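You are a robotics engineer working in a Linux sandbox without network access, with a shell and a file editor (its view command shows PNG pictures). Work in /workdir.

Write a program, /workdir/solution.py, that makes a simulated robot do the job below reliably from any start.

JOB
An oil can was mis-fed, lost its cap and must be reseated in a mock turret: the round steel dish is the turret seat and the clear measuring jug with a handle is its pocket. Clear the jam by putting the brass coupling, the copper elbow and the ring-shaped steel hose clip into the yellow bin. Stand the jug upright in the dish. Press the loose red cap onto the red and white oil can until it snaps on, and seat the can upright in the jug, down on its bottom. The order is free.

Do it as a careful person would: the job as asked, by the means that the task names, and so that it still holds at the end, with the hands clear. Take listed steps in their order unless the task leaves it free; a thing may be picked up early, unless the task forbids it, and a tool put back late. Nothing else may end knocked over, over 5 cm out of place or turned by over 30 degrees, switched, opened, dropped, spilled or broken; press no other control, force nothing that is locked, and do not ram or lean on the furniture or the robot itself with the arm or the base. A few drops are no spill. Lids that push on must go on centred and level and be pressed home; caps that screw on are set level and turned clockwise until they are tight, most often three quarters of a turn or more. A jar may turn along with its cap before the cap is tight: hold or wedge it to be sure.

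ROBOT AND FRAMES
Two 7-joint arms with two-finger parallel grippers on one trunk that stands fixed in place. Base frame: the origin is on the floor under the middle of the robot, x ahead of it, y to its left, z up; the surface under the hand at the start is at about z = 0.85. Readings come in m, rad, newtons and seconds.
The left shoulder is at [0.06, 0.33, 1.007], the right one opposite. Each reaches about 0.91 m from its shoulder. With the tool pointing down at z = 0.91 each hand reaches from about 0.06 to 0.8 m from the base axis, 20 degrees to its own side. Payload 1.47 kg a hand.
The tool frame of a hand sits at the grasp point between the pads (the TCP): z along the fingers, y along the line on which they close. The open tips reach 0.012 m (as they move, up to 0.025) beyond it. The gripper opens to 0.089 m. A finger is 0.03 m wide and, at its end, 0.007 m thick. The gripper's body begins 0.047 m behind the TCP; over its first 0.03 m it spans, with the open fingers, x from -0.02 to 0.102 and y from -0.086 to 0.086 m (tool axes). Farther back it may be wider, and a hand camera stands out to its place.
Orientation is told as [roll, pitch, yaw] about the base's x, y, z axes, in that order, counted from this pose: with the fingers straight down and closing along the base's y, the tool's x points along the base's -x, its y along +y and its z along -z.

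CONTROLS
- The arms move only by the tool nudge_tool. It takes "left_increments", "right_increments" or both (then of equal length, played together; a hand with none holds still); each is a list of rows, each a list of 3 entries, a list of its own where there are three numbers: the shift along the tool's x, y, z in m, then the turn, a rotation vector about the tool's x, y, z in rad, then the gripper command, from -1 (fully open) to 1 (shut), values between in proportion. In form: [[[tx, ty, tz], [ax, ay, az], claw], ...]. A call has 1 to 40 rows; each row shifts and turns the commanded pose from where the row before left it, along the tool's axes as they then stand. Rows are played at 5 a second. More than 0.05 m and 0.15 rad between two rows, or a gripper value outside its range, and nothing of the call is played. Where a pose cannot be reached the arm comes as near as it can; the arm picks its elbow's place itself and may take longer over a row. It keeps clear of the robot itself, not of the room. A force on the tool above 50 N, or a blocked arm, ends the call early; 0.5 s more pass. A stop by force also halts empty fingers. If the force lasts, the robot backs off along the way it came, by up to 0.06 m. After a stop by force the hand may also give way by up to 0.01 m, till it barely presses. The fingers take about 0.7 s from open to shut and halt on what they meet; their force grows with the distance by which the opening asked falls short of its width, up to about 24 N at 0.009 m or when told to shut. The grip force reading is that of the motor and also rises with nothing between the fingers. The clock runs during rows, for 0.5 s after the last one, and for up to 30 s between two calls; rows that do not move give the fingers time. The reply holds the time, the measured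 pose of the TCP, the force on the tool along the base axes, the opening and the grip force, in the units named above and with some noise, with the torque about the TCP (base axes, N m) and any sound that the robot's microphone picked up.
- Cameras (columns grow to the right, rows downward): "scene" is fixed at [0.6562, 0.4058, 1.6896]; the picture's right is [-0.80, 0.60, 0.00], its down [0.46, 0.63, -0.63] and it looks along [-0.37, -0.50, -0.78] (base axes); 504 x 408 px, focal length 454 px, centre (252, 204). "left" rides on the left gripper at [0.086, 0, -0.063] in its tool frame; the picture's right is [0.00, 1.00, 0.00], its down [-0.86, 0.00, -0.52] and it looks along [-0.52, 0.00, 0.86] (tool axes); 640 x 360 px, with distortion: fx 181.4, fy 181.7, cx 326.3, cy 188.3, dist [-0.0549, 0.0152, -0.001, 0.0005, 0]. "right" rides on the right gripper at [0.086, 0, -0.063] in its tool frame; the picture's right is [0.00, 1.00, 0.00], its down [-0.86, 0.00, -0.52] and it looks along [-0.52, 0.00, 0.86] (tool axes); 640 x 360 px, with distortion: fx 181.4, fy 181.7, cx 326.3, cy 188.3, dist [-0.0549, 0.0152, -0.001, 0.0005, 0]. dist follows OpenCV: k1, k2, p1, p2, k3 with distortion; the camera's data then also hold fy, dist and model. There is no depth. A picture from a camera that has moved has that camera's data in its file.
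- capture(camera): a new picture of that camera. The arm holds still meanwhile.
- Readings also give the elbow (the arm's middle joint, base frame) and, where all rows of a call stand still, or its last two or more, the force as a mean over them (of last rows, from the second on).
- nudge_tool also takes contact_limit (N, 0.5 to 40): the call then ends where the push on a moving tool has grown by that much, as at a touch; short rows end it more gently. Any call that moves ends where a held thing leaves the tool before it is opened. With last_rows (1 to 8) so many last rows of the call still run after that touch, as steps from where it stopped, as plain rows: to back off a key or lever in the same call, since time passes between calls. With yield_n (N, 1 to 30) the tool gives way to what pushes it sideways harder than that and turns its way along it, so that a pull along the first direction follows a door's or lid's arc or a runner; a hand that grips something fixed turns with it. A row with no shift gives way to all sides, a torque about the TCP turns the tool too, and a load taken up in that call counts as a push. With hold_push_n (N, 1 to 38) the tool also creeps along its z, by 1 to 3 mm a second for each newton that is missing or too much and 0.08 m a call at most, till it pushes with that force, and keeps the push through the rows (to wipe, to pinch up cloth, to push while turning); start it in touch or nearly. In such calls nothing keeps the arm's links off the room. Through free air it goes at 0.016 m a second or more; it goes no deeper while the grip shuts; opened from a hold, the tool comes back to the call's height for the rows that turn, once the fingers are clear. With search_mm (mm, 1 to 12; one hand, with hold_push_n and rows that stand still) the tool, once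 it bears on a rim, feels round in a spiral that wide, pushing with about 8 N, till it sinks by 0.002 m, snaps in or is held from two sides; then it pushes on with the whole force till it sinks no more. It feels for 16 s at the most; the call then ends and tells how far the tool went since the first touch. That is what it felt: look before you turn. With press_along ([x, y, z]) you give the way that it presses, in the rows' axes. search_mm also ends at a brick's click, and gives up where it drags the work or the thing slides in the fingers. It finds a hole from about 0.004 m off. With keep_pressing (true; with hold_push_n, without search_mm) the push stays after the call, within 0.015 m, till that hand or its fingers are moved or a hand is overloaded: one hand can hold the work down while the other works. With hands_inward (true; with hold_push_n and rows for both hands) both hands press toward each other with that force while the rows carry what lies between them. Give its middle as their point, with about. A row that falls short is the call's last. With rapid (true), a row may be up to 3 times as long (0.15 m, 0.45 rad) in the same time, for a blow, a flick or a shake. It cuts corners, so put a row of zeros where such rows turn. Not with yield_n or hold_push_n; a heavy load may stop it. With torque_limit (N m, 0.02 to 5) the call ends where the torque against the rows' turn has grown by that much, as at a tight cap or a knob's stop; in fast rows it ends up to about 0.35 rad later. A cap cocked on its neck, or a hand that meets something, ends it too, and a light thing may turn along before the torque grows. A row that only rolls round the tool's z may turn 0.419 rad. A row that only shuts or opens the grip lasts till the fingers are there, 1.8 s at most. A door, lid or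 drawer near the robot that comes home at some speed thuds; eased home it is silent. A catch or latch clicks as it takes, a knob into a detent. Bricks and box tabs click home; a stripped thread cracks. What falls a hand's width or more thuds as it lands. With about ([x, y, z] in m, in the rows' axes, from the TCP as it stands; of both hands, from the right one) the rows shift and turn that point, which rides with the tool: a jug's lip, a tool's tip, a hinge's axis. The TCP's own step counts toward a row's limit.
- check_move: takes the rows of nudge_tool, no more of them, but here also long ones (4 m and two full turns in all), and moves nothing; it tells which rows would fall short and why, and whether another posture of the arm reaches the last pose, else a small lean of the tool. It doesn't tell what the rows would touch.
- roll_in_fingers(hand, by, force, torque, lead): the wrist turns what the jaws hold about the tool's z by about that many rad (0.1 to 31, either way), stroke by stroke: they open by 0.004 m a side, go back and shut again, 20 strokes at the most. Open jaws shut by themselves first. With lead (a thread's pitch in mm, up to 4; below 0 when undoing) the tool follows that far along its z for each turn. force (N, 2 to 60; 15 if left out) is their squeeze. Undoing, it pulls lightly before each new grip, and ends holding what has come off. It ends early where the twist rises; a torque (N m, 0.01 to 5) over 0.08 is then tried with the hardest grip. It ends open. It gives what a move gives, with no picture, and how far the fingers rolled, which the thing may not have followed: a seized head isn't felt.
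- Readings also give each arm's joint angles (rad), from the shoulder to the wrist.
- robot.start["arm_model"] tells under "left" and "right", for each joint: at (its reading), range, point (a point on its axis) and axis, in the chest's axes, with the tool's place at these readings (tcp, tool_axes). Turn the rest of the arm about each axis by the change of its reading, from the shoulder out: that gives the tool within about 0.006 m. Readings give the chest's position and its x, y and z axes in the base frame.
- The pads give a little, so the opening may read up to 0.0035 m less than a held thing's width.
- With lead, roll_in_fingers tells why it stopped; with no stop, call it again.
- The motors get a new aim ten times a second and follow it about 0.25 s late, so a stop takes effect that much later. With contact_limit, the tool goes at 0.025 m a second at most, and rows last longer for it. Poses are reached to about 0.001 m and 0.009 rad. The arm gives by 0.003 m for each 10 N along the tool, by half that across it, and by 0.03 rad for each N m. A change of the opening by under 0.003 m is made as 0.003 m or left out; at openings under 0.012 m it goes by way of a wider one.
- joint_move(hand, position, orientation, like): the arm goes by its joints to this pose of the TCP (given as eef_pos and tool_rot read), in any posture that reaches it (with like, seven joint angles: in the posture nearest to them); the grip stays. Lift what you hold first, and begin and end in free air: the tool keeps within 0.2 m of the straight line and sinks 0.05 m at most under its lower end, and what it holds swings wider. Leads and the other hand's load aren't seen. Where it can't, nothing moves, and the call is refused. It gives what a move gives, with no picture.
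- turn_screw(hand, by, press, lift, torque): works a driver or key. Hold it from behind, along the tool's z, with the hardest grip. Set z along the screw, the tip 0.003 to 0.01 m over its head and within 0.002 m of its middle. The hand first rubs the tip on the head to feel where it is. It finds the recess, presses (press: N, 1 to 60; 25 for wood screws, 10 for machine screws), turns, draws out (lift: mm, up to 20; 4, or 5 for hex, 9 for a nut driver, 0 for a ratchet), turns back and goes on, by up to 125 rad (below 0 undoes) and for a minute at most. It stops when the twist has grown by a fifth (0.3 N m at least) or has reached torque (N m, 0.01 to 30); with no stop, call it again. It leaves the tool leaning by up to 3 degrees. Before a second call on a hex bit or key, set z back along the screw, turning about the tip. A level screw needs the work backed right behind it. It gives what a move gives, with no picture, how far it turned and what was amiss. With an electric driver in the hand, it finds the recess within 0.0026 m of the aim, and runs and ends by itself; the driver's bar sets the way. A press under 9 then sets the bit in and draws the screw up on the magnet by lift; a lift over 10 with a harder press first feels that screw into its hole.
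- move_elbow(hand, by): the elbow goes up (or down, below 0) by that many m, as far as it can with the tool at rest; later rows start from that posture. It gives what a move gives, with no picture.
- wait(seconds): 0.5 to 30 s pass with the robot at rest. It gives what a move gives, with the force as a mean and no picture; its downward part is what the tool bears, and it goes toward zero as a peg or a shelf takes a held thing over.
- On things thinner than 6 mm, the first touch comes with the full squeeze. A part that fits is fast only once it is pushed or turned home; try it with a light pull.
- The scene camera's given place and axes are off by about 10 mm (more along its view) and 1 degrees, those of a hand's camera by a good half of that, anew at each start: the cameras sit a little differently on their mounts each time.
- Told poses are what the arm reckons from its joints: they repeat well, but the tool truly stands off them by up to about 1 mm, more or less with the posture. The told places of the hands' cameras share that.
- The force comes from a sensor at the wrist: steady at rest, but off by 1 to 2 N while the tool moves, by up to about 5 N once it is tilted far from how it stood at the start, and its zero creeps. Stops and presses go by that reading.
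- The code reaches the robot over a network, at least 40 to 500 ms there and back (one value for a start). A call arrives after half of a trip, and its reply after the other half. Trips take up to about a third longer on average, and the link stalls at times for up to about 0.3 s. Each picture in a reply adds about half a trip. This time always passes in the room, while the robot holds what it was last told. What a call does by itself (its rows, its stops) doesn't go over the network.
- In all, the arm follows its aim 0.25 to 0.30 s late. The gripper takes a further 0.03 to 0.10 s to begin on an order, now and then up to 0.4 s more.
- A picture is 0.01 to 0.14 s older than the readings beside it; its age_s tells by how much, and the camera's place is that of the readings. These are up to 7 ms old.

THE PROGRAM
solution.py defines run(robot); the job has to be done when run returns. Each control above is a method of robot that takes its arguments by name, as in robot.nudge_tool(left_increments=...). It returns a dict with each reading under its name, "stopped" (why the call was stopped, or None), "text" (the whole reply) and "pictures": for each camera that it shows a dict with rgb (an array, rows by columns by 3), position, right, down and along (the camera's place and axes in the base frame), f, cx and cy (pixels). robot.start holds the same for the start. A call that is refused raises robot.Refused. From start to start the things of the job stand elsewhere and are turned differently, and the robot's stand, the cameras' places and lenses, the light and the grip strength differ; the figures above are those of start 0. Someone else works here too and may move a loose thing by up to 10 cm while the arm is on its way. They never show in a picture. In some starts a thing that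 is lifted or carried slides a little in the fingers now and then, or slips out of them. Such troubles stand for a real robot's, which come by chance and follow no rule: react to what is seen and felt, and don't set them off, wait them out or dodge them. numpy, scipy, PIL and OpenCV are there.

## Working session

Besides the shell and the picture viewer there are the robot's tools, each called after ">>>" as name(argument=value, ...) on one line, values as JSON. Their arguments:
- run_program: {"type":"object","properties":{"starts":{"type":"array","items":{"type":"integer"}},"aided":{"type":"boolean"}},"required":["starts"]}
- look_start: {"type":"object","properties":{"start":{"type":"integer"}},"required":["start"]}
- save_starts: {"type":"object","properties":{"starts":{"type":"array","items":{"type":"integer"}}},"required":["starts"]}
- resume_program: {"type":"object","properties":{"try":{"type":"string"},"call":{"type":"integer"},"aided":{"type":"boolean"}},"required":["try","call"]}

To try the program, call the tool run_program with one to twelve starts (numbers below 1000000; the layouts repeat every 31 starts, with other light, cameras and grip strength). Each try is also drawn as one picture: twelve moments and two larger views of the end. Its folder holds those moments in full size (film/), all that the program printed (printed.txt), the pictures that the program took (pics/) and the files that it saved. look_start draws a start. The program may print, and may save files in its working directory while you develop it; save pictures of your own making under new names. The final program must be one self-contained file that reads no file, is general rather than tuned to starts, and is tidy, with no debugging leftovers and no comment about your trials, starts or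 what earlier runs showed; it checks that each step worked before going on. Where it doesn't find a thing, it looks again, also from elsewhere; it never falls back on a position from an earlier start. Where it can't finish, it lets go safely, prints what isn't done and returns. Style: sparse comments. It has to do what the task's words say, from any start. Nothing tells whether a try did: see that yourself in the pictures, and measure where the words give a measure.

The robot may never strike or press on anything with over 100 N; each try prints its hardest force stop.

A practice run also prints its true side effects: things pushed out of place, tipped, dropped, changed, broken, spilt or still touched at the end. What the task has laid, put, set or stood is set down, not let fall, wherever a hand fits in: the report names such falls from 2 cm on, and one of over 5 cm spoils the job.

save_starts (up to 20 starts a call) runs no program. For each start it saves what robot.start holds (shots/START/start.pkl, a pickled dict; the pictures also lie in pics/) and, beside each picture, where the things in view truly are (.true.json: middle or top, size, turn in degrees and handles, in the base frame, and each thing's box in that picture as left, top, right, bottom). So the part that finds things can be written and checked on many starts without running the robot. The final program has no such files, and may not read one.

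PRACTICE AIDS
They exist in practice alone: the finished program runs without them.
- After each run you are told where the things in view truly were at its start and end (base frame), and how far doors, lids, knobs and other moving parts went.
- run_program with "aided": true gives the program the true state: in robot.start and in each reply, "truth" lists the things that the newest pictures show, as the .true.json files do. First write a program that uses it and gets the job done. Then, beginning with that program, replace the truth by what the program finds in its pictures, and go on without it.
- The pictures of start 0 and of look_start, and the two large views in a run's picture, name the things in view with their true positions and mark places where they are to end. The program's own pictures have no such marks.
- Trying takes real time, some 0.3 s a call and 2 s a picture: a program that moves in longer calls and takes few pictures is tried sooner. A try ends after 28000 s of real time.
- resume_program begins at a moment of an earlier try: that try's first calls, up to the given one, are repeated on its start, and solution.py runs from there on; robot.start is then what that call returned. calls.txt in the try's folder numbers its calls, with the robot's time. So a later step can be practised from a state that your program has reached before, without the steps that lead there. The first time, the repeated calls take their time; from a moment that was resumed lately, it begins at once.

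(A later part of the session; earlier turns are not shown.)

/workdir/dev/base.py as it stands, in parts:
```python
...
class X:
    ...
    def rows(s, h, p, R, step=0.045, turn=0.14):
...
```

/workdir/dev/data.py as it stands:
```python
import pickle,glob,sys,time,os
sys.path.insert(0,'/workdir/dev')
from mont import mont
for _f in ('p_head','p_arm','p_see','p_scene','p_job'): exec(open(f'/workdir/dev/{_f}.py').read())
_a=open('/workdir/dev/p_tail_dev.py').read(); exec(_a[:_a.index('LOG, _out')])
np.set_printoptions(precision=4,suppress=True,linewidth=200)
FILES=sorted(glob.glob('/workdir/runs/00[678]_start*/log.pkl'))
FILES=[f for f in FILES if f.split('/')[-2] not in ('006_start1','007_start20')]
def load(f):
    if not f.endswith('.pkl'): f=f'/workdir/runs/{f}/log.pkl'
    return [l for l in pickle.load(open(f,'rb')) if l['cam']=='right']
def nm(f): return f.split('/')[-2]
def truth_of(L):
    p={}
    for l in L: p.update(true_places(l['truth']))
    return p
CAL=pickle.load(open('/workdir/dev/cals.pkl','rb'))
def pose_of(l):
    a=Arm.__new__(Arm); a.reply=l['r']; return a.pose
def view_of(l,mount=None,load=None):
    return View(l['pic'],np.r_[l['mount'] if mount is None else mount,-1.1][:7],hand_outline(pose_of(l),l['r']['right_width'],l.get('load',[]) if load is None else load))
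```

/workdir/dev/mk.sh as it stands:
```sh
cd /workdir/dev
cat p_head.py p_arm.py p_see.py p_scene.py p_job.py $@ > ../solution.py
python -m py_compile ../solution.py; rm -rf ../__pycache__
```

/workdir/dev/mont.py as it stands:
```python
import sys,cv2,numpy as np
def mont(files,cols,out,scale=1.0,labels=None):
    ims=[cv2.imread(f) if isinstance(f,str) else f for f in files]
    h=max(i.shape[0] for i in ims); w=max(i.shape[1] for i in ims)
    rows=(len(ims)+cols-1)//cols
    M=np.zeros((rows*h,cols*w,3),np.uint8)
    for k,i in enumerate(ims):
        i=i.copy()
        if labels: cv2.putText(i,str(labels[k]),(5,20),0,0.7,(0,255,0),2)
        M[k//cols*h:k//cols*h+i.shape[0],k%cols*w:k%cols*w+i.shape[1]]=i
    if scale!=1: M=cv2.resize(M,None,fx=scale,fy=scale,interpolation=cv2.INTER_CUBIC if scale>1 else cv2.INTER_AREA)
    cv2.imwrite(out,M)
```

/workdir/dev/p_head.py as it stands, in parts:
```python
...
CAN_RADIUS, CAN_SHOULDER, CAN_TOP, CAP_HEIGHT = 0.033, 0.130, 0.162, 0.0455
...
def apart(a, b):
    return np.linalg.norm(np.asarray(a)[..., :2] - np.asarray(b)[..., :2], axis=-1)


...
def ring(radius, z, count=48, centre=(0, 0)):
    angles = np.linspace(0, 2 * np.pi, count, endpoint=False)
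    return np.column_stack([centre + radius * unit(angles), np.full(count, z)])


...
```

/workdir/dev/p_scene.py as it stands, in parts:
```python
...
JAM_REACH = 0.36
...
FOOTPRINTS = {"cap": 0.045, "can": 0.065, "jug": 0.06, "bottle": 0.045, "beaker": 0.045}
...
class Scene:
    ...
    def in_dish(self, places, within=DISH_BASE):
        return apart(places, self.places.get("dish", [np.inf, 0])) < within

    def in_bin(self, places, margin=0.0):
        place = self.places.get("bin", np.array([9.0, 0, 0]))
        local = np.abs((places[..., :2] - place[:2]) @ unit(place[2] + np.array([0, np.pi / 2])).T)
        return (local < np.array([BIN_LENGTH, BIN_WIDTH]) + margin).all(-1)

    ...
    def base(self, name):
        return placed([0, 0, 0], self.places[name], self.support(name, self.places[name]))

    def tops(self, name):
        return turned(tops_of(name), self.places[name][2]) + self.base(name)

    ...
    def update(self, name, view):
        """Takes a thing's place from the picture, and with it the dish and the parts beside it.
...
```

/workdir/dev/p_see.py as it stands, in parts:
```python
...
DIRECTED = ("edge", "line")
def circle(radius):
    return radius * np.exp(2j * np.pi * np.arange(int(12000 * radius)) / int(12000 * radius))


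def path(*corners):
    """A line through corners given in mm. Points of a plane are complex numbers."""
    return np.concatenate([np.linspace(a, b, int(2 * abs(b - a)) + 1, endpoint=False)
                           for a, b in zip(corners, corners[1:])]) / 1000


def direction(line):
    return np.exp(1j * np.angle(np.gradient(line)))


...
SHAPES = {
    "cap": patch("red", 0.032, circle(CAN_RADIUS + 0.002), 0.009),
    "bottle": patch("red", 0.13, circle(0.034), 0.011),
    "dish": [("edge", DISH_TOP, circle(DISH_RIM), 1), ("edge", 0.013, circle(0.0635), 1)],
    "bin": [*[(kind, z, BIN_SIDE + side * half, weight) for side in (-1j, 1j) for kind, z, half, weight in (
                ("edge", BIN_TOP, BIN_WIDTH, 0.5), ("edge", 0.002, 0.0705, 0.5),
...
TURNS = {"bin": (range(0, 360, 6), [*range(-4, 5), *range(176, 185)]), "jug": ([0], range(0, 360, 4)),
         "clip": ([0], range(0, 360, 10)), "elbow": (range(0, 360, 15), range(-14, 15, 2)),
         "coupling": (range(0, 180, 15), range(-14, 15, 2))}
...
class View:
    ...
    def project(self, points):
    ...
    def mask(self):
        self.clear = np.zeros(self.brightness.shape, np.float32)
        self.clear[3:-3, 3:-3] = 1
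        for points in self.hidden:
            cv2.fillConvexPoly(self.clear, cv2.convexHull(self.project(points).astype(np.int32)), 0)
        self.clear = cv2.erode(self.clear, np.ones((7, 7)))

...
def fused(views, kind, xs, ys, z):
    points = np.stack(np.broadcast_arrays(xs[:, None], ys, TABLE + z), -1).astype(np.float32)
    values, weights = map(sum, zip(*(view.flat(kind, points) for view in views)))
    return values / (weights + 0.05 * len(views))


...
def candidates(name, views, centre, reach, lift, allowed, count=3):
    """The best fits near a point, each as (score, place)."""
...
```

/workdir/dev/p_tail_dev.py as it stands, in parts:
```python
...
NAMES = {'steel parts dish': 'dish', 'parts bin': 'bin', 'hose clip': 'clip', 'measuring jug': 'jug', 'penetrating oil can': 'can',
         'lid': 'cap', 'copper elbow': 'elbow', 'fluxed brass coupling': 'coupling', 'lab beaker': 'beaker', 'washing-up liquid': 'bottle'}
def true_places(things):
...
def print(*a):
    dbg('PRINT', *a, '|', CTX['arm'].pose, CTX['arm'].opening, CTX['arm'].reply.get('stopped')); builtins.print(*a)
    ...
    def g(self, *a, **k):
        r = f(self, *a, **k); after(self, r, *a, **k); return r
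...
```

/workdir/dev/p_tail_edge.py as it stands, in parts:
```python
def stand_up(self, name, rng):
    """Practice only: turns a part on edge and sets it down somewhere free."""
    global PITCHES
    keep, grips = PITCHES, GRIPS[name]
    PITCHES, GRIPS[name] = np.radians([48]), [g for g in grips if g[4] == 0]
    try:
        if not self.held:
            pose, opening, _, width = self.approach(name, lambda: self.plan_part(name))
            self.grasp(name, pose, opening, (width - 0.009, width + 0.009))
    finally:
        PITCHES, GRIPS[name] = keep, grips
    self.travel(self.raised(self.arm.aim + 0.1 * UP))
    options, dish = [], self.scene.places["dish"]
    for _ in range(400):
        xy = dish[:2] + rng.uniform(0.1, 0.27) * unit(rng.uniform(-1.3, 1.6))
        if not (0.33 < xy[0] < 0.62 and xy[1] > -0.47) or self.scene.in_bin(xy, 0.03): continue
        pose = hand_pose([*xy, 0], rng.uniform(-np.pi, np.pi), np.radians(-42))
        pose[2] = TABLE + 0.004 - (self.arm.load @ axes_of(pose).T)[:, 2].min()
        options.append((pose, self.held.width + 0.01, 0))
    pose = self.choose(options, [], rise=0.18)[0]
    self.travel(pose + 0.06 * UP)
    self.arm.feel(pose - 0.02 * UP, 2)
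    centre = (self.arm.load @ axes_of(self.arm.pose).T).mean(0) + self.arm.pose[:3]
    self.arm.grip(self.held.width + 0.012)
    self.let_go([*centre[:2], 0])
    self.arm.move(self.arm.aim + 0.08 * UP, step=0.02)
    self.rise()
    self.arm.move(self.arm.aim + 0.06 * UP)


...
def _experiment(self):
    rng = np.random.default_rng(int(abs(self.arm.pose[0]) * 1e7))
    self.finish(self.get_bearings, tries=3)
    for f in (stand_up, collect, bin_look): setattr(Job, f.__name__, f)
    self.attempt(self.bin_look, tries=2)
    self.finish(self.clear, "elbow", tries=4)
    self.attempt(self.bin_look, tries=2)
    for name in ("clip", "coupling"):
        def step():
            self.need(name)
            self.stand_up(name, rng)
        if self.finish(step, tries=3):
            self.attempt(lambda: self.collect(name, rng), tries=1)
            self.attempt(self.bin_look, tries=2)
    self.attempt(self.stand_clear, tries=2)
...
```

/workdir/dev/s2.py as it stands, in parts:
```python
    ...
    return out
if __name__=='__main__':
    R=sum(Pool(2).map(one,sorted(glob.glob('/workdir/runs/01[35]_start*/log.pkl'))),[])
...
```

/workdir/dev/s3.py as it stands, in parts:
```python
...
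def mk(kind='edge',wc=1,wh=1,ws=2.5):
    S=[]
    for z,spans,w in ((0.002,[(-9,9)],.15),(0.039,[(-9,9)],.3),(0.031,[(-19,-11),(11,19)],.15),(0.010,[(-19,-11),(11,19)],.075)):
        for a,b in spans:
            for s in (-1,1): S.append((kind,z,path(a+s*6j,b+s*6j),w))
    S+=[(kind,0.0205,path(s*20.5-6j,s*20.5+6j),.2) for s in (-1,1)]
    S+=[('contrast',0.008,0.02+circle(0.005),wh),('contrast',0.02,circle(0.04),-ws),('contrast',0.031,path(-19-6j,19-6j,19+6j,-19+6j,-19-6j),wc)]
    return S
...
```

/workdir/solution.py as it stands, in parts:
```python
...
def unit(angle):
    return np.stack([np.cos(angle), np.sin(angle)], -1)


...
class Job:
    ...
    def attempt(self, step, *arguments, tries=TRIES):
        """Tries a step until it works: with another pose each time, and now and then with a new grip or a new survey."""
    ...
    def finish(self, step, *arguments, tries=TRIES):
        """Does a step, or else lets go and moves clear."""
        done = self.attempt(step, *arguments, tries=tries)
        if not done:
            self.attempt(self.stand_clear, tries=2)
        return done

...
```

>>> run_program(starts=[0,1,2,3,4,5], aided=true)

```text
start 0: the program ran to its end; ended at 210 s after 83 calls; force stops 0; side effects: none; picture: runs/017_start0/film.png
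truly, at the start (base frame, m): fluxed brass coupling middle [0.335, -0.354, 0.878], turned -1.0 degrees; parts bin middle [0.42, -0.51, 0.912], turned 90.0 degrees; copper elbow middle [0.335, -0.296, 0.876], turned -1.0 degrees; hose clip middle [0.514, -0.246, 0.856], turned -6.0 degrees; measuring jug middle [0.463, 0.091, 0.922], turned -24.0 degrees; steel parts dish middle [0.335, -0.324, 0.871], turned -1.0 degrees; penetrating oil can middle [0.566, -0.147, 0.931], turned 155.0 degrees; lid middle [0.36, -0.05, 0.873], turned 0.0 degrees; copper pipe offcut middle [0.402, -0.485, 0.862], turned 3.0 degrees; copper pipe offcut middle [0.39, -0.517, 0.862], turned 0.0 degrees; copper pipe offcut middle [0.402, -0.537, 0.862], turned -3.0 degrees; washing-up liquid middle [0.67, -0.01, 0.962], turned -90.0 degrees
truly, at the end (base frame, m): fluxed brass coupling middle [0.335, -0.354, 0.878], turned -1.0 degrees; parts bin middle [0.42, -0.51, 0.912], turned 90.0 degrees; copper elbow middle [0.467, -0.534, 0.867], turned 15.0 degrees; hose clip middle [0.581, -0.475, 0.856], turned -63.0 degrees; measuring jug middle [0.463, 0.091, 0.922], turned -24.0 degrees; steel parts dish middle [0.335, -0.324, 0.871], turned -1.0 degrees; penetrating oil can middle [0.566, -0.147, 0.931], turned 155.0 degrees; copper pipe offcut middle [0.402, -0.485, 0.862], turned 3.0 degrees; copper pipe offcut middle [0.39, -0.517, 0.862], turned 0.0 degrees; copper pipe offcut middle [0.395, -0.537, 0.862], turned -5.0 degrees; kitchen scale tare button middle [0.384, 0.375, 0.869], slid to -0.0 (shut 0.0, open 0.002); parts bin middle [0.61, -0.68, 0.912], turned -90.0 degrees; kitchen scale middle [0.47, 0.43, 0.859], turned -90.0 degrees
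truly, parts that move: kitchen scale tare button slides from 0 (shut) to 2 (open) mm: -0 at the start, -0 to -0 on the way, -0 at the end
step: it is out of reach
step: it is out of reach
step: it is out of reach

start 1: the program ran to its end; ended at 291 s after 124 calls; force stops 0; side effects: none; picture: runs/017_start1/film.png
truly, at the start (base frame, m): fluxed brass coupling middle [0.327, -0.151, 0.878], turned 0.0 degrees; parts bin middle [0.302, -0.349, 0.912], turned -175.0 degrees; copper elbow middle [0.327, -0.093, 0.876], turned 0.0 degrees; hose clip middle [0.551, -0.244, 0.856], turned -145.0 degrees; measuring jug middle [0.32, 0.159, 0.922], turned 10.0 degrees; steel parts dish middle [0.327, -0.121, 0.871], turned 0.0 degrees; penetrating oil can middle [0.483, 0.129, 0.931], turned -79.0 degrees; copper pipe offcut middle [0.33, -0.365, 0.862], turned 92.0 degrees; copper pipe offcut middle [0.312, -0.378, 0.862], turned 95.0 degrees; copper pipe offcut middle [0.279, -0.369, 0.862], turned 98.0 degrees; lid middle [0.31, 0.0, 0.873], turned 0.0 degrees; parts bin middle [0.56, -0.528, 0.912], turned -90.0 degrees; washer middle [0.567, -0.499, 0.855], turned 0.0 degrees; washer middle [0.511, -0.53, 0.855], turned 0.0 degrees
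truly, at the end (base frame, m): fluxed brass coupling middle [0.454, -0.115, 0.876], turned 150.0 degrees; parts bin middle [0.302, -0.349, 0.912], turned -175.0 degrees; copper elbow middle [0.329, -0.299, 0.867], turned 110.0 degrees; hose clip middle [0.413, -0.002, 0.856], turned 176.0 degrees; measuring jug middle [0.32, 0.159, 0.922], turned 10.0 degrees; steel parts dish middle [0.327, -0.121, 0.871], turned 0.0 degrees; penetrating oil can middle [0.483, 0.129, 0.931], turned -79.0 degrees; copper pipe offcut middle [0.279, -0.369, 0.862], turned 98.0 degrees; copper pipe offcut middle [0.311, -0.378, 0.862], turned 95.0 degrees; copper pipe offcut middle [0.329, -0.367, 0.862], turned 91.0 degrees; washer middle [0.511, -0.501, 0.855], turned 0.0 degrees; kitchen scale tare button middle [0.334, 0.425, 0.869], slid to -0.0 (shut 0.0, open 0.002); washer middle [0.511, -0.53, 0.855], turned 0.0 degrees; washer middle [0.54, -0.499, 0.855], turned 0.0 degrees; kitchen scale middle [0.42, 0.48, 0.859], turned -90.0 degrees; parts bin middle [0.56, -0.528, 0.912], turned -90.0 degrees
truly, parts that move: kitchen scale tare button slides from 0 (shut) to 2 (open) mm: -0 at the start, -0 to -0 on the way, -0 at the end

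start 2: the program ran to its end; ended at 294 s after 120 calls; force stops 0; side effects: none; picture: runs/017_start2/film.png
truly, at the start (base frame, m): fluxed brass coupling middle [0.364, -0.281, 0.878], turned 91.0 degrees; parts bin middle [0.352, -0.49, 0.912], turned 90.0 degrees; copper elbow middle [0.306, -0.283, 0.876], turned 91.0 degrees; hose clip middle [0.489, -0.331, 0.856], turned -87.0 degrees; measuring jug middle [0.332, 0.14, 0.922], turned 7.0 degrees; steel parts dish middle [0.334, -0.282, 0.871], turned 91.0 degrees; penetrating oil can middle [0.525, -0.246, 0.931], turned -88.0 degrees; lid middle [0.36, -0.1, 0.873], turned 0.0 degrees; copper pipe offcut middle [0.334, -0.465, 0.862], turned 3.0 degrees; copper pipe offcut middle [0.322, -0.497, 0.862], turned 0.0 degrees; copper pipe offcut middle [0.334, -0.517, 0.862], turned -3.0 degrees; washing-up liquid middle [0.67, -0.06, 0.962], turned -90.0 degrees
truly, at the end (base frame, m): fluxed brass coupling middle [0.503, -0.438, 0.876], turned 107.0 degrees; parts bin middle [0.352, -0.49, 0.912], turned 90.0 degrees; copper elbow middle [0.4, -0.459, 0.866], turned 165.0 degrees; hose clip middle [0.556, -0.508, 0.856], turned -101.0 degrees; measuring jug middle [0.332, 0.14, 0.922], turned 7.0 degrees; steel parts dish middle [0.334, -0.282, 0.871], turned 91.0 degrees; penetrating oil can middle [0.525, -0.246, 0.931], turned -88.0 degrees; copper pipe offcut middle [0.334, -0.465, 0.862], turned 3.0 degrees; copper pipe offcut middle [0.322, -0.497, 0.862], turned 0.0 degrees; copper pipe offcut middle [0.334, -0.517, 0.862], turned -3.0 degrees; parts bin middle [0.542, -0.66, 0.912], turned -90.0 degrees; kitchen scale tare button middle [0.384, 0.325, 0.869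], slid to -0.0 (shut 0.0, open 0.002); kitchen scale middle [0.47, 0.38, 0.859], turned -90.0 degrees
truly, parts that move: kitchen scale tare button slides from 0 (shut) to 2 (open) mm: -0 at the start, -0 to -0 on the way, -0 at the end
step: it slipped out of the fingers
step: the clip is not where it was seen
step: the arm fell short

start 3: the program ran to its end; ended at 270 s after 124 calls; force stops 0; side effects: none; picture: runs/017_start3/film.png
truly, at the start (base frame, m): fluxed brass coupling middle [0.457, -0.201, 0.878], turned -167.0 degrees; parts bin middle [0.467, -0.44, 0.912], turned 90.0 degrees; copper elbow middle [0.47, -0.257, 0.876], turned -167.0 degrees; hose clip middle [0.636, -0.182, 0.856], turned 161.0 degrees; measuring jug middle [0.446, 0.118, 0.922], turned -105.0 degrees; steel parts dish middle [0.464, -0.23, 0.871], turned -167.0 degrees; penetrating oil can middle [0.512, -0.04, 0.931], turned 82.0 degrees; washing-up liquid middle [0.67, -0.01, 0.962], turned -90.0 degrees; lid middle [0.36, -0.05, 0.873], turned 0.0 degrees
truly, at the end (base frame, m): fluxed brass coupling middle [0.617, -0.099, 0.876], turned -24.0 degrees; parts bin middle [0.467, -0.44, 0.912], turned 90.0 degrees; copper elbow middle [0.512, -0.41, 0.866], turned 162.0 degrees; hose clip middle [0.632, -0.309, 0.874], turned -170.0 degrees; measuring jug middle [0.446, 0.118, 0.922], turned -105.0 degrees; steel parts dish middle [0.464, -0.23, 0.871], turned -167.0 degrees; penetrating oil can middle [0.512, -0.04, 0.931], turned 82.0 degrees; copper pipe offcut middle [0.437, -0.447, 0.862], turned 0.0 degrees; copper pipe offcut middle [0.449, -0.415, 0.862], turned 3.0 degrees; copper pipe offcut middle [0.449, -0.467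, 0.862], turned -3.0 degrees; parts bin middle [0.657, -0.61, 0.912], turned -90.0 degrees; kitchen scale tare button middle [0.384, 0.375, 0.869], slid to -0.0 (shut 0.0, open 0.002); kitchen scale middle [0.47, 0.43, 0.859], turned -90.0 degrees
truly, parts that move: kitchen scale tare button slides from 0 (shut) to 2 (open) mm: -0 at the start, -0 to -0 on the way, -0 at the end

start 4: the program ran to its end; ended at 294 s after 141 calls; force stops 0; side effects: none; picture: runs/017_start4/film.png
truly, at the start (base frame, m): fluxed brass coupling middle [0.381, -0.285, 0.878], turned -19.0 degrees; parts bin middle [0.419, -0.49, 0.912], turned 90.0 degrees; copper elbow middle [0.4, -0.23, 0.876], turned -19.0 degrees; hose clip middle [0.574, -0.257, 0.856], turned -168.0 degrees; measuring jug middle [0.456, 0.108, 0.922], turned -63.0 degrees; steel parts dish middle [0.391, -0.257, 0.871], turned -19.0 degrees; penetrating oil can middle [0.54, -0.178, 0.931], turned 99.0 degrees; lid middle [0.41, -0.1, 0.873], turned 0.0 degrees
truly, at the end (base frame, m): fluxed brass coupling middle [0.482, -0.323, 0.876], turned 70.0 degrees; parts bin middle [0.419, -0.49, 0.912], turned 90.0 degrees; copper elbow middle [0.465, -0.46, 0.866], turned 166.0 degrees; hose clip middle [0.582, -0.385, 0.874], turned 156.0 degrees; measuring jug middle [0.456, 0.108, 0.922], turned -63.0 degrees; steel parts dish middle [0.391, -0.257, 0.871], turned -18.0 degrees; penetrating oil can middle [0.54, -0.178, 0.931], turned 99.0 degrees; copper pipe offcut middle [0.401, -0.465, 0.862], turned 3.0 degrees; copper pipe offcut middle [0.389, -0.497, 0.862], turned 0.0 degrees; copper pipe offcut middle [0.401, -0.517, 0.862], turned -3.0 degrees;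 parts bin middle [0.609, -0.66, 0.912], turned -90.0 degrees; kitchen scale tare button middle [0.434, 0.325, 0.869], slid to -0.0 (shut 0.0, open 0.002)
truly, parts that move: kitchen scale tare button slides from 0 (shut) to 2 (open) mm: -0 at the start, -0 to -0 on the way, -0 at the end
step: the grip missed
step: the arm fell short

start 5: the program ran to its end; ended at 307 s after 124 calls; force stops 0; side effects: none; picture: runs/017_start5/film.png
truly, at the start (base frame, m): fluxed brass coupling middle [0.38, -0.3, 0.878], turned 166.0 degrees; parts bin middle [0.374, -0.572, 0.912], turned 15.0 degrees; copper elbow middle [0.366, -0.356, 0.876], turned 166.0 degrees; hose clip middle [0.58, -0.352, 0.856], turned 126.0 degrees; measuring jug middle [0.388, 0.141, 0.922], turned 132.0 degrees; steel parts dish middle [0.373, -0.329, 0.871], turned 166.0 degrees; penetrating oil can middle [0.49, -0.09, 0.931], turned 58.0 degrees; lid middle [0.36, -0.1, 0.873], turned 0.0 degrees; washing-up liquid middle [0.67, -0.06, 0.962], turned -90.0 degrees
truly, at the end (base frame, m): fluxed brass coupling middle [0.476, -0.395, 0.876], turned 56.0 degrees; parts bin middle [0.374, -0.572, 0.912], turned 15.0 degrees; copper elbow middle [0.416, -0.606, 0.866], turned 90.0 degrees; hose clip middle [0.601, -0.246, 0.856], turned 102.0 degrees; measuring jug middle [0.388, 0.141, 0.922], turned 132.0 degrees; steel parts dish middle [0.373, -0.329, 0.871], turned 166.0 degrees; penetrating oil can middle [0.49, -0.09, 0.931], turned 58.0 degrees; copper pipe offcut middle [0.343, -0.562, 0.862], turned -78.0 degrees; copper pipe offcut middle [0.359, -0.545, 0.862], turned -75.0 degrees; copper pipe offcut middle [0.393, -0.548, 0.862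], turned -72.0 degrees; kitchen scale tare button middle [0.384, 0.325, 0.869], slid to -0.0 (shut 0.0, open 0.002); kitchen scale middle [0.47, 0.38, 0.859], turned -90.0 degrees; parts bin middle [0.663, -0.66, 0.912], turned -90.0 degrees
truly, parts that move: kitchen scale tare button slides from 0 (shut) to 2 (open) mm: -0 at the start, -0 to -0 on the way, -0 at the end
```

```bash
cd /workdir/dev; cat > s4.py <<'E'
from data import *
ims=[];lab=[]
def crop(v,p,tag):
    px=v.project(np.array([p]))[0]; d=np.linalg.norm(v.position-p)
    if not (20<px[0]<620 and 20<px[1]<340) or (p-v.position)@v.axes[:,2]<0.03: return
    r=int(181*0.05/((p-v.position)@v.axes[:,2]))+4
    c=cv2.getRectSubPix(np.ascontiguousarray(v.picture['rgb'][...,::-1]),(2*r,2*r),tuple(map(float,px)))
    ims.append(cv2.resize(c,(128,128),interpolation=cv2.INTER_CUBIC)); lab.append(f'{tag} {d:.2f}')
for f in sorted(glob.glob(f'/workdir/runs/{sys.argv[1]}_start*/log.pkl')):
    for i,l in enumerate(load(f)):
        if l['tag'].startswith('near_'):
            n=l['tag'].split()[0][5:]
            t=[t for t in l['truth'] if NAMES.get(t['name'])==n]
            if t: crop(view_of(l),np.array(t[0]['centre']),nm(f)[9:])
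mont(ims[:80],10,'m1.png',labels=lab)
E
python3 s4.py 017
```

```text
(no output)
```

View /workdir/dev/m1.png

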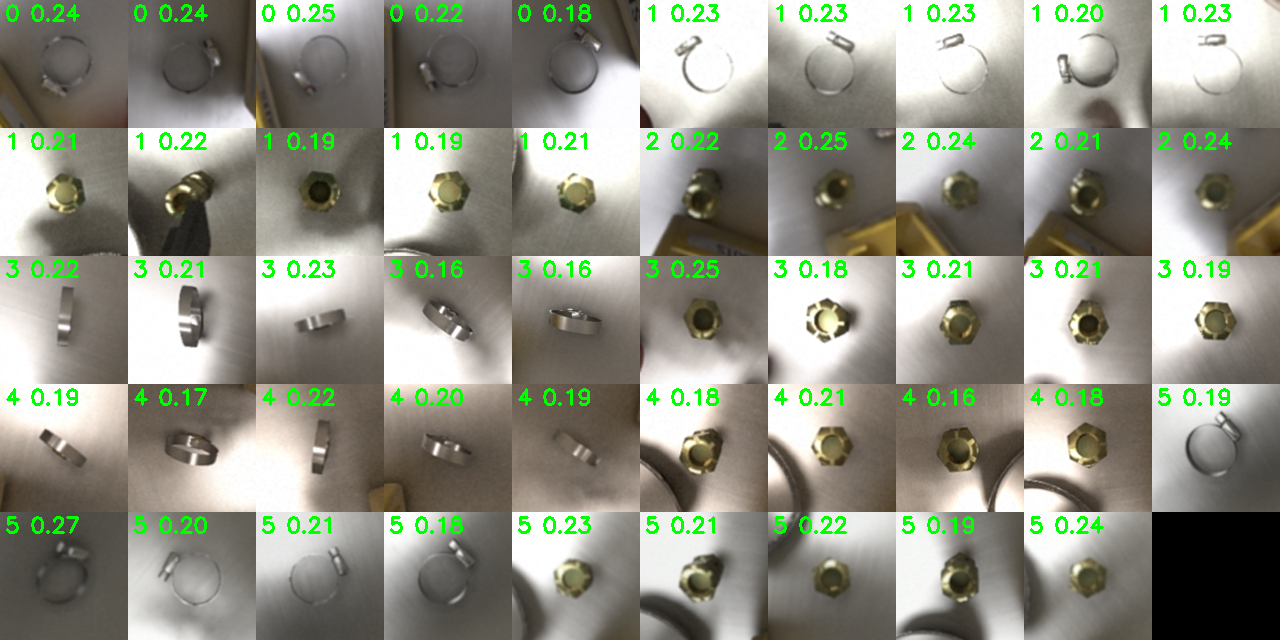

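```bash
cd /workdir/dev; python3 - <<'E'
s=open('p_tail_edge.py').read()
s=s.replace("[g for g in grips if g[4] == 0]","[g for g in grips if g[4] == 0] if name != 'clip' else [(0.005 * unit(a), a, 0.049, 0.064, 0) for a in np.radians([-15, 0, 15])]")
s=s.replace('''    self.attempt(self.bin_look, tries=2)
    self.finish(self.clear, "elbow", tries=4)
    self.attempt(self.bin_look, tries=2)
    for name in ("clip", "coupling"):''','''    for name in ("clip",):''').replace("            self.attempt(self.bin_look, tries=2)\n","")
open('p_tail_edge2.py','w').write(s)
E
sh mk.sh p_tail_dev.py p_tail_edge2.py; tail -16 ../solution.py
```

```text
    self.scene.update("bin", self.look())
    CTX['tag'] = ''


def _experiment(self):
    rng = np.random.default_rng(int(abs(self.arm.pose[0]) * 1e7))
    self.finish(self.get_bearings, tries=3)
    for f in (stand_up, collect, bin_look): setattr(Job, f.__name__, f)
    for name in ("clip",):
        def step():
            self.need(name)
            self.stand_up(name, rng)
        if self.finish(step, tries=3):
            self.attempt(lambda: self.collect(name, rng), tries=1)
    self.attempt(self.stand_clear, tries=2)
Job.run = _experiment
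```

>>> run_program(starts=[6,10,19,21,22,24,28,29], aided=true)

```text
start 6: the program ran to its end; ended at 144 s after 61 calls; force stops 0; side effects: none; picture: runs/018_start6/film.png
truly, at the start (base frame, m): fluxed brass coupling middle [0.364, -0.291, 0.878], turned 140.0 degrees; parts bin middle [0.376, -0.555, 0.912], turned -175.0 degrees; copper elbow middle [0.327, -0.335, 0.876], turned 140.0 degrees; hose clip middle [0.525, -0.412, 0.856], turned -94.0 degrees; measuring jug middle [0.406, 0.16, 0.922], turned -115.0 degrees; steel parts dish middle [0.345, -0.314, 0.871], turned 140.0 degrees; penetrating oil can middle [0.545, -0.162, 0.931], turned -141.0 degrees; lid middle [0.36, -0.05, 0.873], turned 0.0 degrees
truly, at the end (base frame, m): fluxed brass coupling middle [0.364, -0.291, 0.878], turned 140.0 degrees; parts bin middle [0.376, -0.555, 0.912], turned -175.0 degrees; copper elbow middle [0.327, -0.335, 0.876], turned 140.0 degrees; hose clip middle [0.585, -0.287, 0.869], turned 16.0 degrees; measuring jug middle [0.406, 0.16, 0.922], turned -115.0 degrees; steel parts dish middle [0.345, -0.314, 0.871], turned 140.0 degrees; penetrating oil can middle [0.545, -0.162, 0.931], turned -141.0 degrees; lab beaker middle [0.748, -0.222, 0.897], turned 0.0 degrees; washing-up liquid middle [0.67, -0.01, 0.962], turned -90.0 degrees; kitchen scale tare button middle [0.384, 0.375, 0.869], slid to -0.0 (shut 0.0, open 0.002); lid middle [0.36, -0.05, 0.873], turned 0.0 degrees; kitchen scale middle [0.47, 0.43, 0.859], turned -90.0 degrees
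truly, parts that move: kitchen scale tare button slides from 0 (shut) to 2 (open) mm: -0 at the start, -0 to -0 on the way, -0 at the end

start 10: the program ran to its end; ended at 146 s after 61 calls; force stops 0; side effects: none; picture: runs/018_start10/film.png
truly, at the start (base frame, m): fluxed brass coupling middle [0.319, -0.341, 0.878], turned -151.0 degrees; parts bin middle [0.306, -0.606, 0.912], turned 94.0 degrees; copper elbow middle [0.348, -0.391, 0.876], turned -151.0 degrees; hose clip middle [0.531, -0.472, 0.856], turned 2.0 degrees; measuring jug middle [0.44, 0.161, 0.922], turned -79.0 degrees; steel parts dish middle [0.334, -0.367, 0.871], turned -151.0 degrees; penetrating oil can middle [0.396, -0.042, 0.931], turned 11.0 degrees; lid middle [0.31, -0.05, 0.873], turned 0.0 degrees; washing-up liquid middle [0.62, -0.01, 0.962], turned -90.0 degrees
truly, at the end (base frame, m): fluxed brass coupling middle [0.319, -0.341, 0.878], turned -151.0 degrees; parts bin middle [0.306, -0.606, 0.912], turned 94.0 degrees; copper elbow middle [0.348, -0.391, 0.876], turned -151.0 degrees; hose clip middle [0.45, -0.328, 0.869], turned 76.0 degrees; measuring jug middle [0.44, 0.161, 0.922], turned -79.0 degrees; steel parts dish middle [0.334, -0.367, 0.871], turned -151.0 degrees; penetrating oil can middle [0.396, -0.042, 0.931], turned 11.0 degrees; copper pipe offcut middle [0.287, -0.582, 0.862], turned 7.0 degrees; kitchen scale tare button middle [0.334, 0.375, 0.869], slid to -0.0 (shut 0.0, open 0.002); kitchen scale middle [0.42, 0.43, 0.859], turned -90.0 degrees; copper pipe offcut middle [0.276, -0.615, 0.862], turned 4.0 degrees; copper pipe offcut middle [0.29, -0.634, 0.862], turned 1.0 degrees; lab beaker middle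 [0.698, -0.229, 0.897], turned 0.0 degrees; lid middle [0.31, -0.05, 0.873], turned 0.0 degrees
truly, parts that move: kitchen scale tare button slides from 0 (shut) to 2 (open) mm: -0 at the start, -0 to -0 on the way, -0 at the end

start 19: the program ran to its end; ended at 172 s after 60 calls; force stops 0; side effects: none; picture: runs/018_start19/film.png
truly, at the start (base frame, m): fluxed brass coupling middle [0.314, -0.252, 0.878], turned -144.0 degrees; parts bin middle [0.42, -0.505, 0.912], turned 90.0 degrees; copper elbow middle [0.349, -0.299, 0.876], turned -144.0 degrees; hose clip middle [0.499, -0.326, 0.856], turned -8.0 degrees; measuring jug middle [0.312, 0.092, 0.922], turned -97.0 degrees; steel parts dish middle [0.332, -0.276, 0.871], turned -144.0 degrees; penetrating oil can middle [0.632, -0.2, 0.931], turned 60.0 degrees; washing-up liquid middle [0.67, -0.01, 0.962], turned -90.0 degrees; lid middle [0.36, -0.05, 0.873], turned 0.0 degrees; copper pipe offcut middle [0.402, -0.48, 0.862], turned 3.0 degrees; copper pipe offcut middle [0.39, -0.512, 0.862], turned 0.0 degrees; copper pipe offcut middle [0.402, -0.532, 0.862], turned -3.0 degrees; funnel middle [0.69, 0.19, 0.912], turned 30.0 degrees
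truly, at the end (base frame, m): fluxed brass coupling middle [0.314, -0.252, 0.878], turned -144.0 degrees; parts bin middle [0.42, -0.505, 0.912], turned 90.0 degrees; copper elbow middle [0.349, -0.299, 0.876], turned -144.0 degrees; hose clip middle [0.424, -0.345, 0.869], turned 101.0 degrees; measuring jug middle [0.312, 0.092, 0.922], turned -97.0 degrees; steel parts dish middle [0.332, -0.276, 0.871], turned -144.0 degrees; penetrating oil can middle [0.632, -0.2, 0.931], turned 60.0 degrees; copper pipe offcut middle [0.402, -0.48, 0.862], turned 3.0 degrees; copper pipe offcut middle [0.39, -0.512, 0.862], turned 0.0 degrees; copper pipe offcut middle [0.402, -0.532, 0.862], turned -3.0 degrees; kitchen scale tare button middle [0.384, 0.375, 0.869], slid to -0.0 (shut 0.0, open 0.002); lid middle [0.36, -0.05, 0.873], turned 0.0 degrees; kitchen scale middle [0.47, 0.43, 0.859], turned -90.0 degrees
truly, parts that move: kitchen scale tare button slides from 0 (shut) to 2 (open) mm: -0 at the start, -0 to -0 on the way, -0 at the end

start 21: the program ran to its end; ended at 141 s after 61 calls; force stops 0; side effects: none; picture: runs/018_start21/film.png
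truly, at the start (base frame, m): fluxed brass coupling middle [0.39, -0.238, 0.878], turned 0.0 degrees; parts bin middle [0.372, -0.463, 0.912], turned -173.0 degrees; copper elbow middle [0.39, -0.18, 0.876], turned 0.0 degrees; hose clip middle [0.546, -0.27, 0.856], turned 129.0 degrees; measuring jug middle [0.436, 0.148, 0.922], turned 165.0 degrees; steel parts dish middle [0.39, -0.208, 0.871], turned 0.0 degrees; penetrating oil can middle [0.498, -0.021, 0.931], turned 19.0 degrees; lid middle [0.36, -0.05, 0.873], turned 0.0 degrees
truly, at the end (base frame, m): fluxed brass coupling middle [0.39, -0.238, 0.878], turned 0.0 degrees; parts bin middle [0.372, -0.463, 0.912], turned -173.0 degrees; copper elbow middle [0.39, -0.18, 0.876], turned 0.0 degrees; hose clip middle [0.628, -0.348, 0.869], turned -135.0 degrees; measuring jug middle [0.436, 0.148, 0.922], turned 165.0 degrees; steel parts dish middle [0.39, -0.208, 0.871], turned 0.0 degrees; penetrating oil can middle [0.498, -0.021, 0.931], turned 19.0 degrees; lab beaker middle [0.748, -0.108, 0.897], turned 0.0 degrees; washing-up liquid middle [0.67, -0.01, 0.962], turned -90.0 degrees; parts bin middle [0.61, -0.568, 0.912], turned -90.0 degrees; kitchen scale tare button middle [0.384, 0.375, 0.869], slid to -0.0 (shut 0.0, open 0.002); copper pipe offcut middle [0.401, -0.478, 0.862], turned 93.0 degrees; kitchen scale middle [0.47, 0.43, 0.859], turned -90.0 degrees; copper pipe offcut middle [0.382, -0.492, 0.862], turned 97.0 degrees; copper pipe offcut middle [0.349, -0.484, 0.862], turned 99.0 degrees; lid middle [0.36, -0.05, 0.873], turned 0.0 degrees
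truly, parts that move: kitchen scale tare button slides from 0 (shut) to 2 (open) mm: -0 at the start, -0 to -0 on the way, -0 at the end

start 22: the program ran to its end; ended at 145 s after 60 calls; force stops 0; side effects: none; picture: runs/018_start22/film.png
truly, at the start (base frame, m): fluxed brass coupling middle [0.391, -0.239, 0.878], turned 54.0 degrees; parts bin middle [0.42, -0.511, 0.912], turned 90.0 degrees; copper elbow middle [0.344, -0.205, 0.876], turned 54.0 degrees; hose clip middle [0.556, -0.261, 0.856], turned 29.0 degrees; measuring jug middle [0.433, 0.073, 0.922], turned 179.0 degrees; steel parts dish middle [0.367, -0.221, 0.871], turned 54.0 degrees; penetrating oil can middle [0.567, -0.377, 0.931], turned 15.0 degrees; lid middle [0.36, -0.05, 0.873], turned 0.0 degrees; washing-up liquid middle [0.67, -0.01, 0.962], turned -90.0 degrees
truly, at the end (base frame, m): fluxed brass coupling middle [0.391, -0.239, 0.878], turned 54.0 degrees; parts bin middle [0.42, -0.511, 0.912], turned 90.0 degrees; copper elbow middle [0.344, -0.205, 0.876], turned 54.0 degrees; hose clip middle [0.449, -0.155, 0.869], turned 105.0 degrees; measuring jug middle [0.433, 0.073, 0.922], turned 179.0 degrees; steel parts dish middle [0.367, -0.221, 0.871], turned 54.0 degrees; penetrating oil can middle [0.567, -0.377, 0.931], turned 15.0 degrees; lid middle [0.36, -0.05, 0.873], turned 0.0 degrees; washing-up liquid middle [0.67, -0.01, 0.962], turned -90.0 degrees; kitchen scale tare button middle [0.384, 0.375, 0.869], slid to -0.0 (shut 0.0, open 0.002); copper pipe offcut middle [0.402, -0.486, 0.862], turned 3.0 degrees; kitchen scale middle [0.47, 0.43, 0.859], turned -90.0 degrees; lab beaker middle [0.748, -0.221, 0.897],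 turned 0.0 degrees; copper pipe offcut middle [0.39, -0.518, 0.862], turned 0.0 degrees
truly, parts that move: kitchen scale tare button slides from 0 (shut) to 2 (open) mm: -0 at the start, -0 to -0 on the way, -0 at the end

start 24: the program ran to its end; ended at 143 s after 62 calls; force stops 0; side effects: none; picture: runs/018_start24/film.png
truly, at the start (base frame, m): fluxed brass coupling middle [0.34, -0.277, 0.878], turned 0.0 degrees; parts bin middle [0.37, -0.437, 0.912], turned 90.0 degrees; copper elbow middle [0.34, -0.219, 0.876], turned 0.0 degrees; hose clip middle [0.498, -0.272, 0.856], turned 3.0 degrees; measuring jug middle [0.314, 0.06, 0.922], turned 39.0 degrees; steel parts dish middle [0.34, -0.247, 0.871], turned 0.0 degrees; penetrating oil can middle [0.601, -0.243, 0.931], turned -83.0 degrees; lid middle [0.31, -0.1, 0.873], turned 0.0 degrees; copper pipe offcut middle [0.352, -0.412, 0.862], turned 3.0 degrees; copper pipe offcut middle [0.34, -0.444, 0.862], turned 0.0 degrees; copper pipe offcut middle [0.352, -0.464, 0.862], turned -3.0 degrees; washing-up liquid middle [0.62, -0.06, 0.962], turned -90.0 degrees
truly, at the end (base frame, m): fluxed brass coupling middle [0.34, -0.277, 0.878], turned 0.0 degrees; parts bin middle [0.37, -0.437, 0.912], turned 90.0 degrees; copper elbow middle [0.34, -0.219, 0.876], turned 0.0 degrees; hose clip middle [0.373, -0.124, 0.869], turned 99.0 degrees; measuring jug middle [0.314, 0.06, 0.922], turned 39.0 degrees; steel parts dish middle [0.34, -0.247, 0.871], turned 0.0 degrees; penetrating oil can middle [0.601, -0.243, 0.931], turned -83.0 degrees; lid middle [0.31, -0.1, 0.873], turned 0.0 degrees; washing-up liquid middle [0.62, -0.06, 0.962], turned -90.0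 degrees; copper pipe offcut middle [0.352, -0.412, 0.862], turned 3.0 degrees; lab beaker middle [0.698, -0.147, 0.897], turned 0.0 degrees; kitchen scale tare button middle [0.334, 0.325, 0.869], slid to -0.0 (shut 0.0, open 0.002); kitchen scale middle [0.42, 0.38, 0.859], turned -90.0 degrees; copper pipe offcut middle [0.34, -0.444, 0.862], turned 0.0 degrees; copper pipe offcut middle [0.352, -0.464, 0.862], turned -3.0 degrees
truly, parts that move: kitchen scale tare button slides from 0 (shut) to 2 (open) mm: -0 at the start, -0 to -0 on the way, -0 at the end

start 28: the program ran to its end; ended at 156 s after 61 calls; force stops 0; side effects: none; picture: runs/018_start28/film.png
truly, at the start (base frame, m): fluxed brass coupling middle [0.34, -0.273, 0.878], turned 0.0 degrees; parts bin middle [0.297, -0.491, 0.912], turned 167.0 degrees; copper elbow middle [0.34, -0.215, 0.876], turned 0.0 degrees; hose clip middle [0.527, -0.358, 0.856], turned 87.0 degrees; measuring jug middle [0.357, 0.101, 0.922], turned 150.0 degrees; steel parts dish middle [0.34, -0.243, 0.871], turned 0.0 degrees; penetrating oil can middle [0.449, -0.107, 0.931], turned -59.0 degrees; lid middle [0.31, -0.1, 0.873], turned 0.0 degrees; washing-up liquid middle [0.62, -0.06, 0.962], turned -90.0 degrees; copper pipe offcut middle [0.269, -0.503, 0.862], turned 80.0 degrees; copper pipe offcut middle [0.319, -0.515, 0.862], turned 74.0 degrees; copper pipe offcut middle [0.297, -0.522, 0.862], turned 77.0 degrees
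truly, at the end (base frame, m): fluxed brass coupling middle [0.34, -0.273, 0.878], turned 0.0 degrees; parts bin middle [0.297, -0.491, 0.912], turned 167.0 degrees; copper elbow middle [0.34, -0.215, 0.876], turned 0.0 degrees; hose clip middle [0.534, -0.198, 0.869], turned 20.0 degrees; measuring jug middle [0.357, 0.101, 0.922], turned 150.0 degrees; steel parts dish middle [0.34, -0.243, 0.871], turned 0.0 degrees; penetrating oil can middle [0.449, -0.107, 0.931], turned -59.0 degrees; washing-up liquid middle [0.62, -0.06, 0.962], turned -90.0 degrees; lab beaker middle [0.698, -0.143, 0.897], turned 0.0 degrees; lid middle [0.31, -0.1, 0.873], turned 0.0 degrees; kitchen scale tare button middle [0.334, 0.325, 0.869], slid to -0.0 (shut 0.0, open 0.002); kitchen scale middle [0.42, 0.38, 0.859], turned -90.0 degrees; funnel middle [0.64, 0.14, 0.912], turned 30.0 degrees
truly, parts that move: kitchen scale tare button slides from 0 (shut) to 2 (open) mm: -0 at the start, -0 to -0 on the way, -0 at the end

start 29: the program ran to its end; ended at 132 s after 61 calls; force stops 0; side effects: none; picture: runs/018_start29/film.png
truly, at the start (base frame, m): fluxed brass coupling middle [0.446, -0.211, 0.878], turned -3.0 degrees; parts bin middle [0.396, -0.454, 0.912], turned 95.0 degrees; copper elbow middle [0.45, -0.153, 0.876], turned -3.0 degrees; hose clip middle [0.618, -0.302, 0.856], turned 99.0 degrees; measuring jug middle [0.426, 0.19, 0.922], turned -46.0 degrees; steel parts dish middle [0.448, -0.181, 0.871], turned -3.0 degrees; penetrating oil can middle [0.576, -0.04, 0.931], turned -53.0 degrees; lid middle [0.36, -0.05, 0.873], turned 0.0 degrees; washing-up liquid middle [0.67, -0.01, 0.962], turned -90.0 degrees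; kitchen scale tare button middle [0.384, 0.375, 0.869], slid to -0.0 (shut 0.0, open 0.002); funnel middle [0.69, 0.19, 0.912], turned 30.0 degrees
truly, at the end (base frame, m): fluxed brass coupling middle [0.446, -0.211, 0.878], turned -3.0 degrees; parts bin middle [0.396, -0.454, 0.912], turned 95.0 degrees; copper elbow middle [0.45, -0.153, 0.876], turned -3.0 degrees; hose clip middle [0.6, -0.122, 0.869], turned 21.0 degrees; measuring jug middle [0.426, 0.19, 0.922], turned -46.0 degrees; steel parts dish middle [0.448, -0.181, 0.871], turned -3.0 degrees; penetrating oil can middle [0.576, -0.04, 0.931], turned -53.0 degrees; washing-up liquid middle [0.67, -0.01, 0.962], turned -90.0 degrees; lab beaker middle [0.794, -0.15, 0.897], turned 0.0 degrees; lid middle [0.36, -0.05, 0.873], turned 0.0 degrees; kitchen scale tare button middle [0.384, 0.375, 0.869], slid to -0.0 (shut 0.0, open 0.002); kitchen scale middle [0.47, 0.43, 0.859], turned -90.0 degrees; copper pipe offcut middle [0.376, -0.431, 0.862], turned 8.0 degrees
truly, parts that move: kitchen scale tare button slides from 0 (shut) to 2 (open) mm: -0 at the start, -0 to -0 on the way, -0 at the end
```

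```bash
cd /workdir/dev; cat > s5.py <<'E'
from data import *
from multiprocessing import Pool
def sets_of(f,name):
    """(kind, views, truth or None, scene)"""
    L=load(f); T={}; out=[]; sv=[]; last=None
    for i,l in enumerate(L):
        T.update(true_places(l['truth']))
        t=[t for t in l['truth'] if NAMES.get(t['name'])==name]
        if t: last=t[0]
        tag=l['tag'].split()[0] if l['tag'].split() else ''
        if nm(f)=='013_start58': tag='near_clip' if i in (12,13) else 'survey_clip' if 14<=i<28 or 30<=i<44 else ''
        if tag not in ('near_'+name,'survey_'+name): continue
        s=Scene(); s.places.update({k:v for k,v in T.items() if k!=name})
        v=view_of(l)
        if tag.startswith('near'):
            if name=='clip':
                v.hidden.append(np.vstack([s.tops("can"), ring(CAN_RADIUS, 0) + s.base("can")])); v.mask()
            out.append((f'{nm(f)}:{i}',[v],last,s))
        else:
            sv.append(v)
            if len(sv)==7: out.append((f'{nm(f)}:s{i}',sv,last,s)); sv=[]
    return out
def all_sets(name):
    fs=sorted(glob.glob('/workdir/runs/01[78]_start*/log.pkl'))+(['/workdir/runs/013_start58/log.pkl'] if name=='clip' else [])
    return sum((sets_of(f,name) for f in fs),[])
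def free_of(s,survey):
    def free(p):
        ok=~s.in_bin(p)&~s.in_dish(p)
        if survey: ok=np.all([ok,s.in_dish(p,JAM_REACH),*[apart(p,s.places[o])>z for o,z in FOOTPRINTS.items() if o in s.places]],0)
        return ok
    return free
def search(key,item,count=5):
    lab,views,t,s=item; sv=len(views)>1
    return candidates(key,views,(s.places['dish'][:2] if sv else np.array(t['centre'][:2])+[.02,.01]),JAM_REACH if sv else 0.13,0,free_of(s,sv),count)
E
cat > s6.py <<'E'
from s5 import *
from scipy.optimize import minimize
def two(a,b): return [path(a+s*6j,b+s*6j) for s in (-1,1)]
F={}
for k in ('edge','line'):
    F[k+'_top']=[(k,0.040,l) for l in two(-9,9)]
    F[k+'_up']=[(k,0.034,l) for l in two(-18,18)]
    F[k+'_mid']=[(k,0.022,l) for l in two(-20,20)]
    F[k+'_low']=[(k,0.007,l) for l in two(-18,18)]
    F[k+'_ends']=[(k,0.022,path(s*20.5-6j,s*20.5+6j)) for s in (-1,1)]
    F[k+'_ext']=[(k,0.034,l) for l in two(27,45)+two(-45,-27)]
    F[k+'_ring']=[(k,0.034,path(-18-6j,18-6j,22,18+6j,-18+6j,-22,-18-6j))]
F['c_up']=[('contrast',0.034,path(-19-6j,19-6j,19+6j,-19+6j,-19-6j))]
F['c_mid']=[('contrast',0.022,path(-20-6j,20-6j,20+6j,-20+6j,-20-6j))]
F['c_low']=[('contrast',0.007,path(-19-6j,19-6j,19+6j,-19+6j,-19-6j))]
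F['c_house']=[('contrast',0.007,0.018+circle(0.005))]
F['c_r32']=[('contrast',0.022,circle(0.032))]
F['c_r45']=[('contrast',0.022,circle(0.045))]
F['c_ext']=[('contrast',0.022,l) for l in two(28,45)+two(-45,-28)]
F['c_side']=[('contrast',0.022,path(-20+s*18j,20+s*18j)) for s in (-1,1)]
F['yellow']=[('yellow',0.022,path(-20-6j,20-6j,20+6j,-20+6j,-20-6j))]
K=list(F)
def shape(w): return [(k,z,l,wi/len(F[n])) for n,wi in zip(K,w) if wi for k,z,l in F[n]]
def feats(views,p):
    xs,ys=p[0]+0.001*np.arange(-50,51),p[1]+0.001*np.arange(-50,51); maps={}; out=[]
    for n in K:
        vals=[]
        for k,z,l in F[n]:
            if (k,z) not in maps: maps[k,z]=gaussian_filter(fused(views,k,xs,ys,z),0.8)
            l=l*np.exp(1j*p[2])/0.001; c=np.rint([l.real,l.imag]).astype(int)+50
            vals.append((maps[k,z][tuple(c)]*np.conj(-direction(l)**2 if k in DIRECTED else 1)).real.mean())
        out.append(np.mean(vals))
    return np.array(out)
S=all_sets('clip')
TURNS['e']=(range(0,360,15),range(-14,15,2))
def mine(a):
    i,w=a; SHAPES['e']=shape(w); lab,views,t,s=S[i]; st=t.get('tilt',0)>60; rows=[]
    for sc,p in search('e',S[i],6):
        if apart(p,t['centre'])>0.035: rows.append((i,0,feats(views,p),p))
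    if st:
        sc,p=candidates('e',views,t['centre'][:2],0.004,0,lambda p:np.ones(p.shape[:-1],bool),1)[0] if True else 0
        rows.append((i,1,feats(views,p),p))
    return rows
def fit(X,y,use,lam=0.02):
    wt=np.where(y==1,3,1)
    def loss(v):
        z=X[:,use]@v[:-1]+v[-1]; return (wt*np.logaddexp(0,-(2*y-1)*z)).sum()+lam*(v[:-1]**2).sum()
    r=minimize(loss,np.zeros(len(use)+1)); w=np.zeros(len(K)); w[use]=r.x[:-1]; return w,r.x[-1],r.fun
if __name__=='__main__':
    w=np.zeros(len(K))
    for n,v in dict(edge_up=1,line_up=1,edge_low=.5,line_low=.5,edge_ends=.4,c_up=1,c_house=.5,c_r32=-2,c_ext=-1).items(): w[K.index(n)]=v
    NEG=[]
    for it in range(3):
        R=sum(Pool(2).map(mine,[(i,w) for i in range(len(S))]),[])
        NEG+=[r for r in R if not r[1]]; POS=[r for r in R if r[1]]
        X=np.array([r[2] for r in POS+NEG]); y=np.array([r[1] for r in POS+NEG])
        w,b,l=fit(X,y,list(range(len(K)))); print(it,len(POS),len(NEG),l,b,dict(zip(K,w.round(1))),flush=True)
        z=X@w+b; print('pos',np.sort(z[y==1])[:8],'neg',np.sort(z[y==0])[::-1][:8])
    pickle.dump((POS,NEG),open('s6.pkl','wb'))
    use=[]
    for _ in range(9):
        j=min((j for j in range(len(K)) if j not in use),key=lambda j:fit(X,y,use+[j])[2]); use.append(j)
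        w,b,l=fit(X,y,use); z=X@w+b
        print('%.1f'%l,'b %.1f'%b,{K[j]:round(w[j],1) for j in use},'pos',np.sort(z[y==1])[:4].round(1),'neg',np.sort(z[y==0])[::-1][:4].round(1))
E
time OMP_NUM_THREADS=1 python3 s6.py
```

```text
multiprocessing.pool.RemoteTraceback: 
"""
Traceback (most recent call last):
  File "/workdir/dev/s6.py", line 41, in mine
    sc,p=candidates('e',views,t['centre'][:2],0.004,0,lambda p:np.ones(p.shape[:-1],bool),1)[0] if True else 0
         ~~~~~~~~~~~~~~~~~~~~~~~~~~~~~~~~~~~~~~~~~~~~~~~~~~~~~~~~~~~~~~~~~~~~~~~~~~~~~~~~~~~^^^
IndexError: list index out of range
"""

The above exception was the direct cause of the following exception:

Traceback (most recent call last):
  File "/workdir/dev/s6.py", line 54, in <module>
    R=sum(Pool(2).map(mine,[(i,w) for i in range(len(S))]),[])
          ~~~~~~~~~~~^^^^^^^^^^^^^^^^^^^^^^^^^^^^^^^^^^^^^
IndexError: list index out of range

real	1m2.429s
user	1m28.126s
sys	0m3.115s
```

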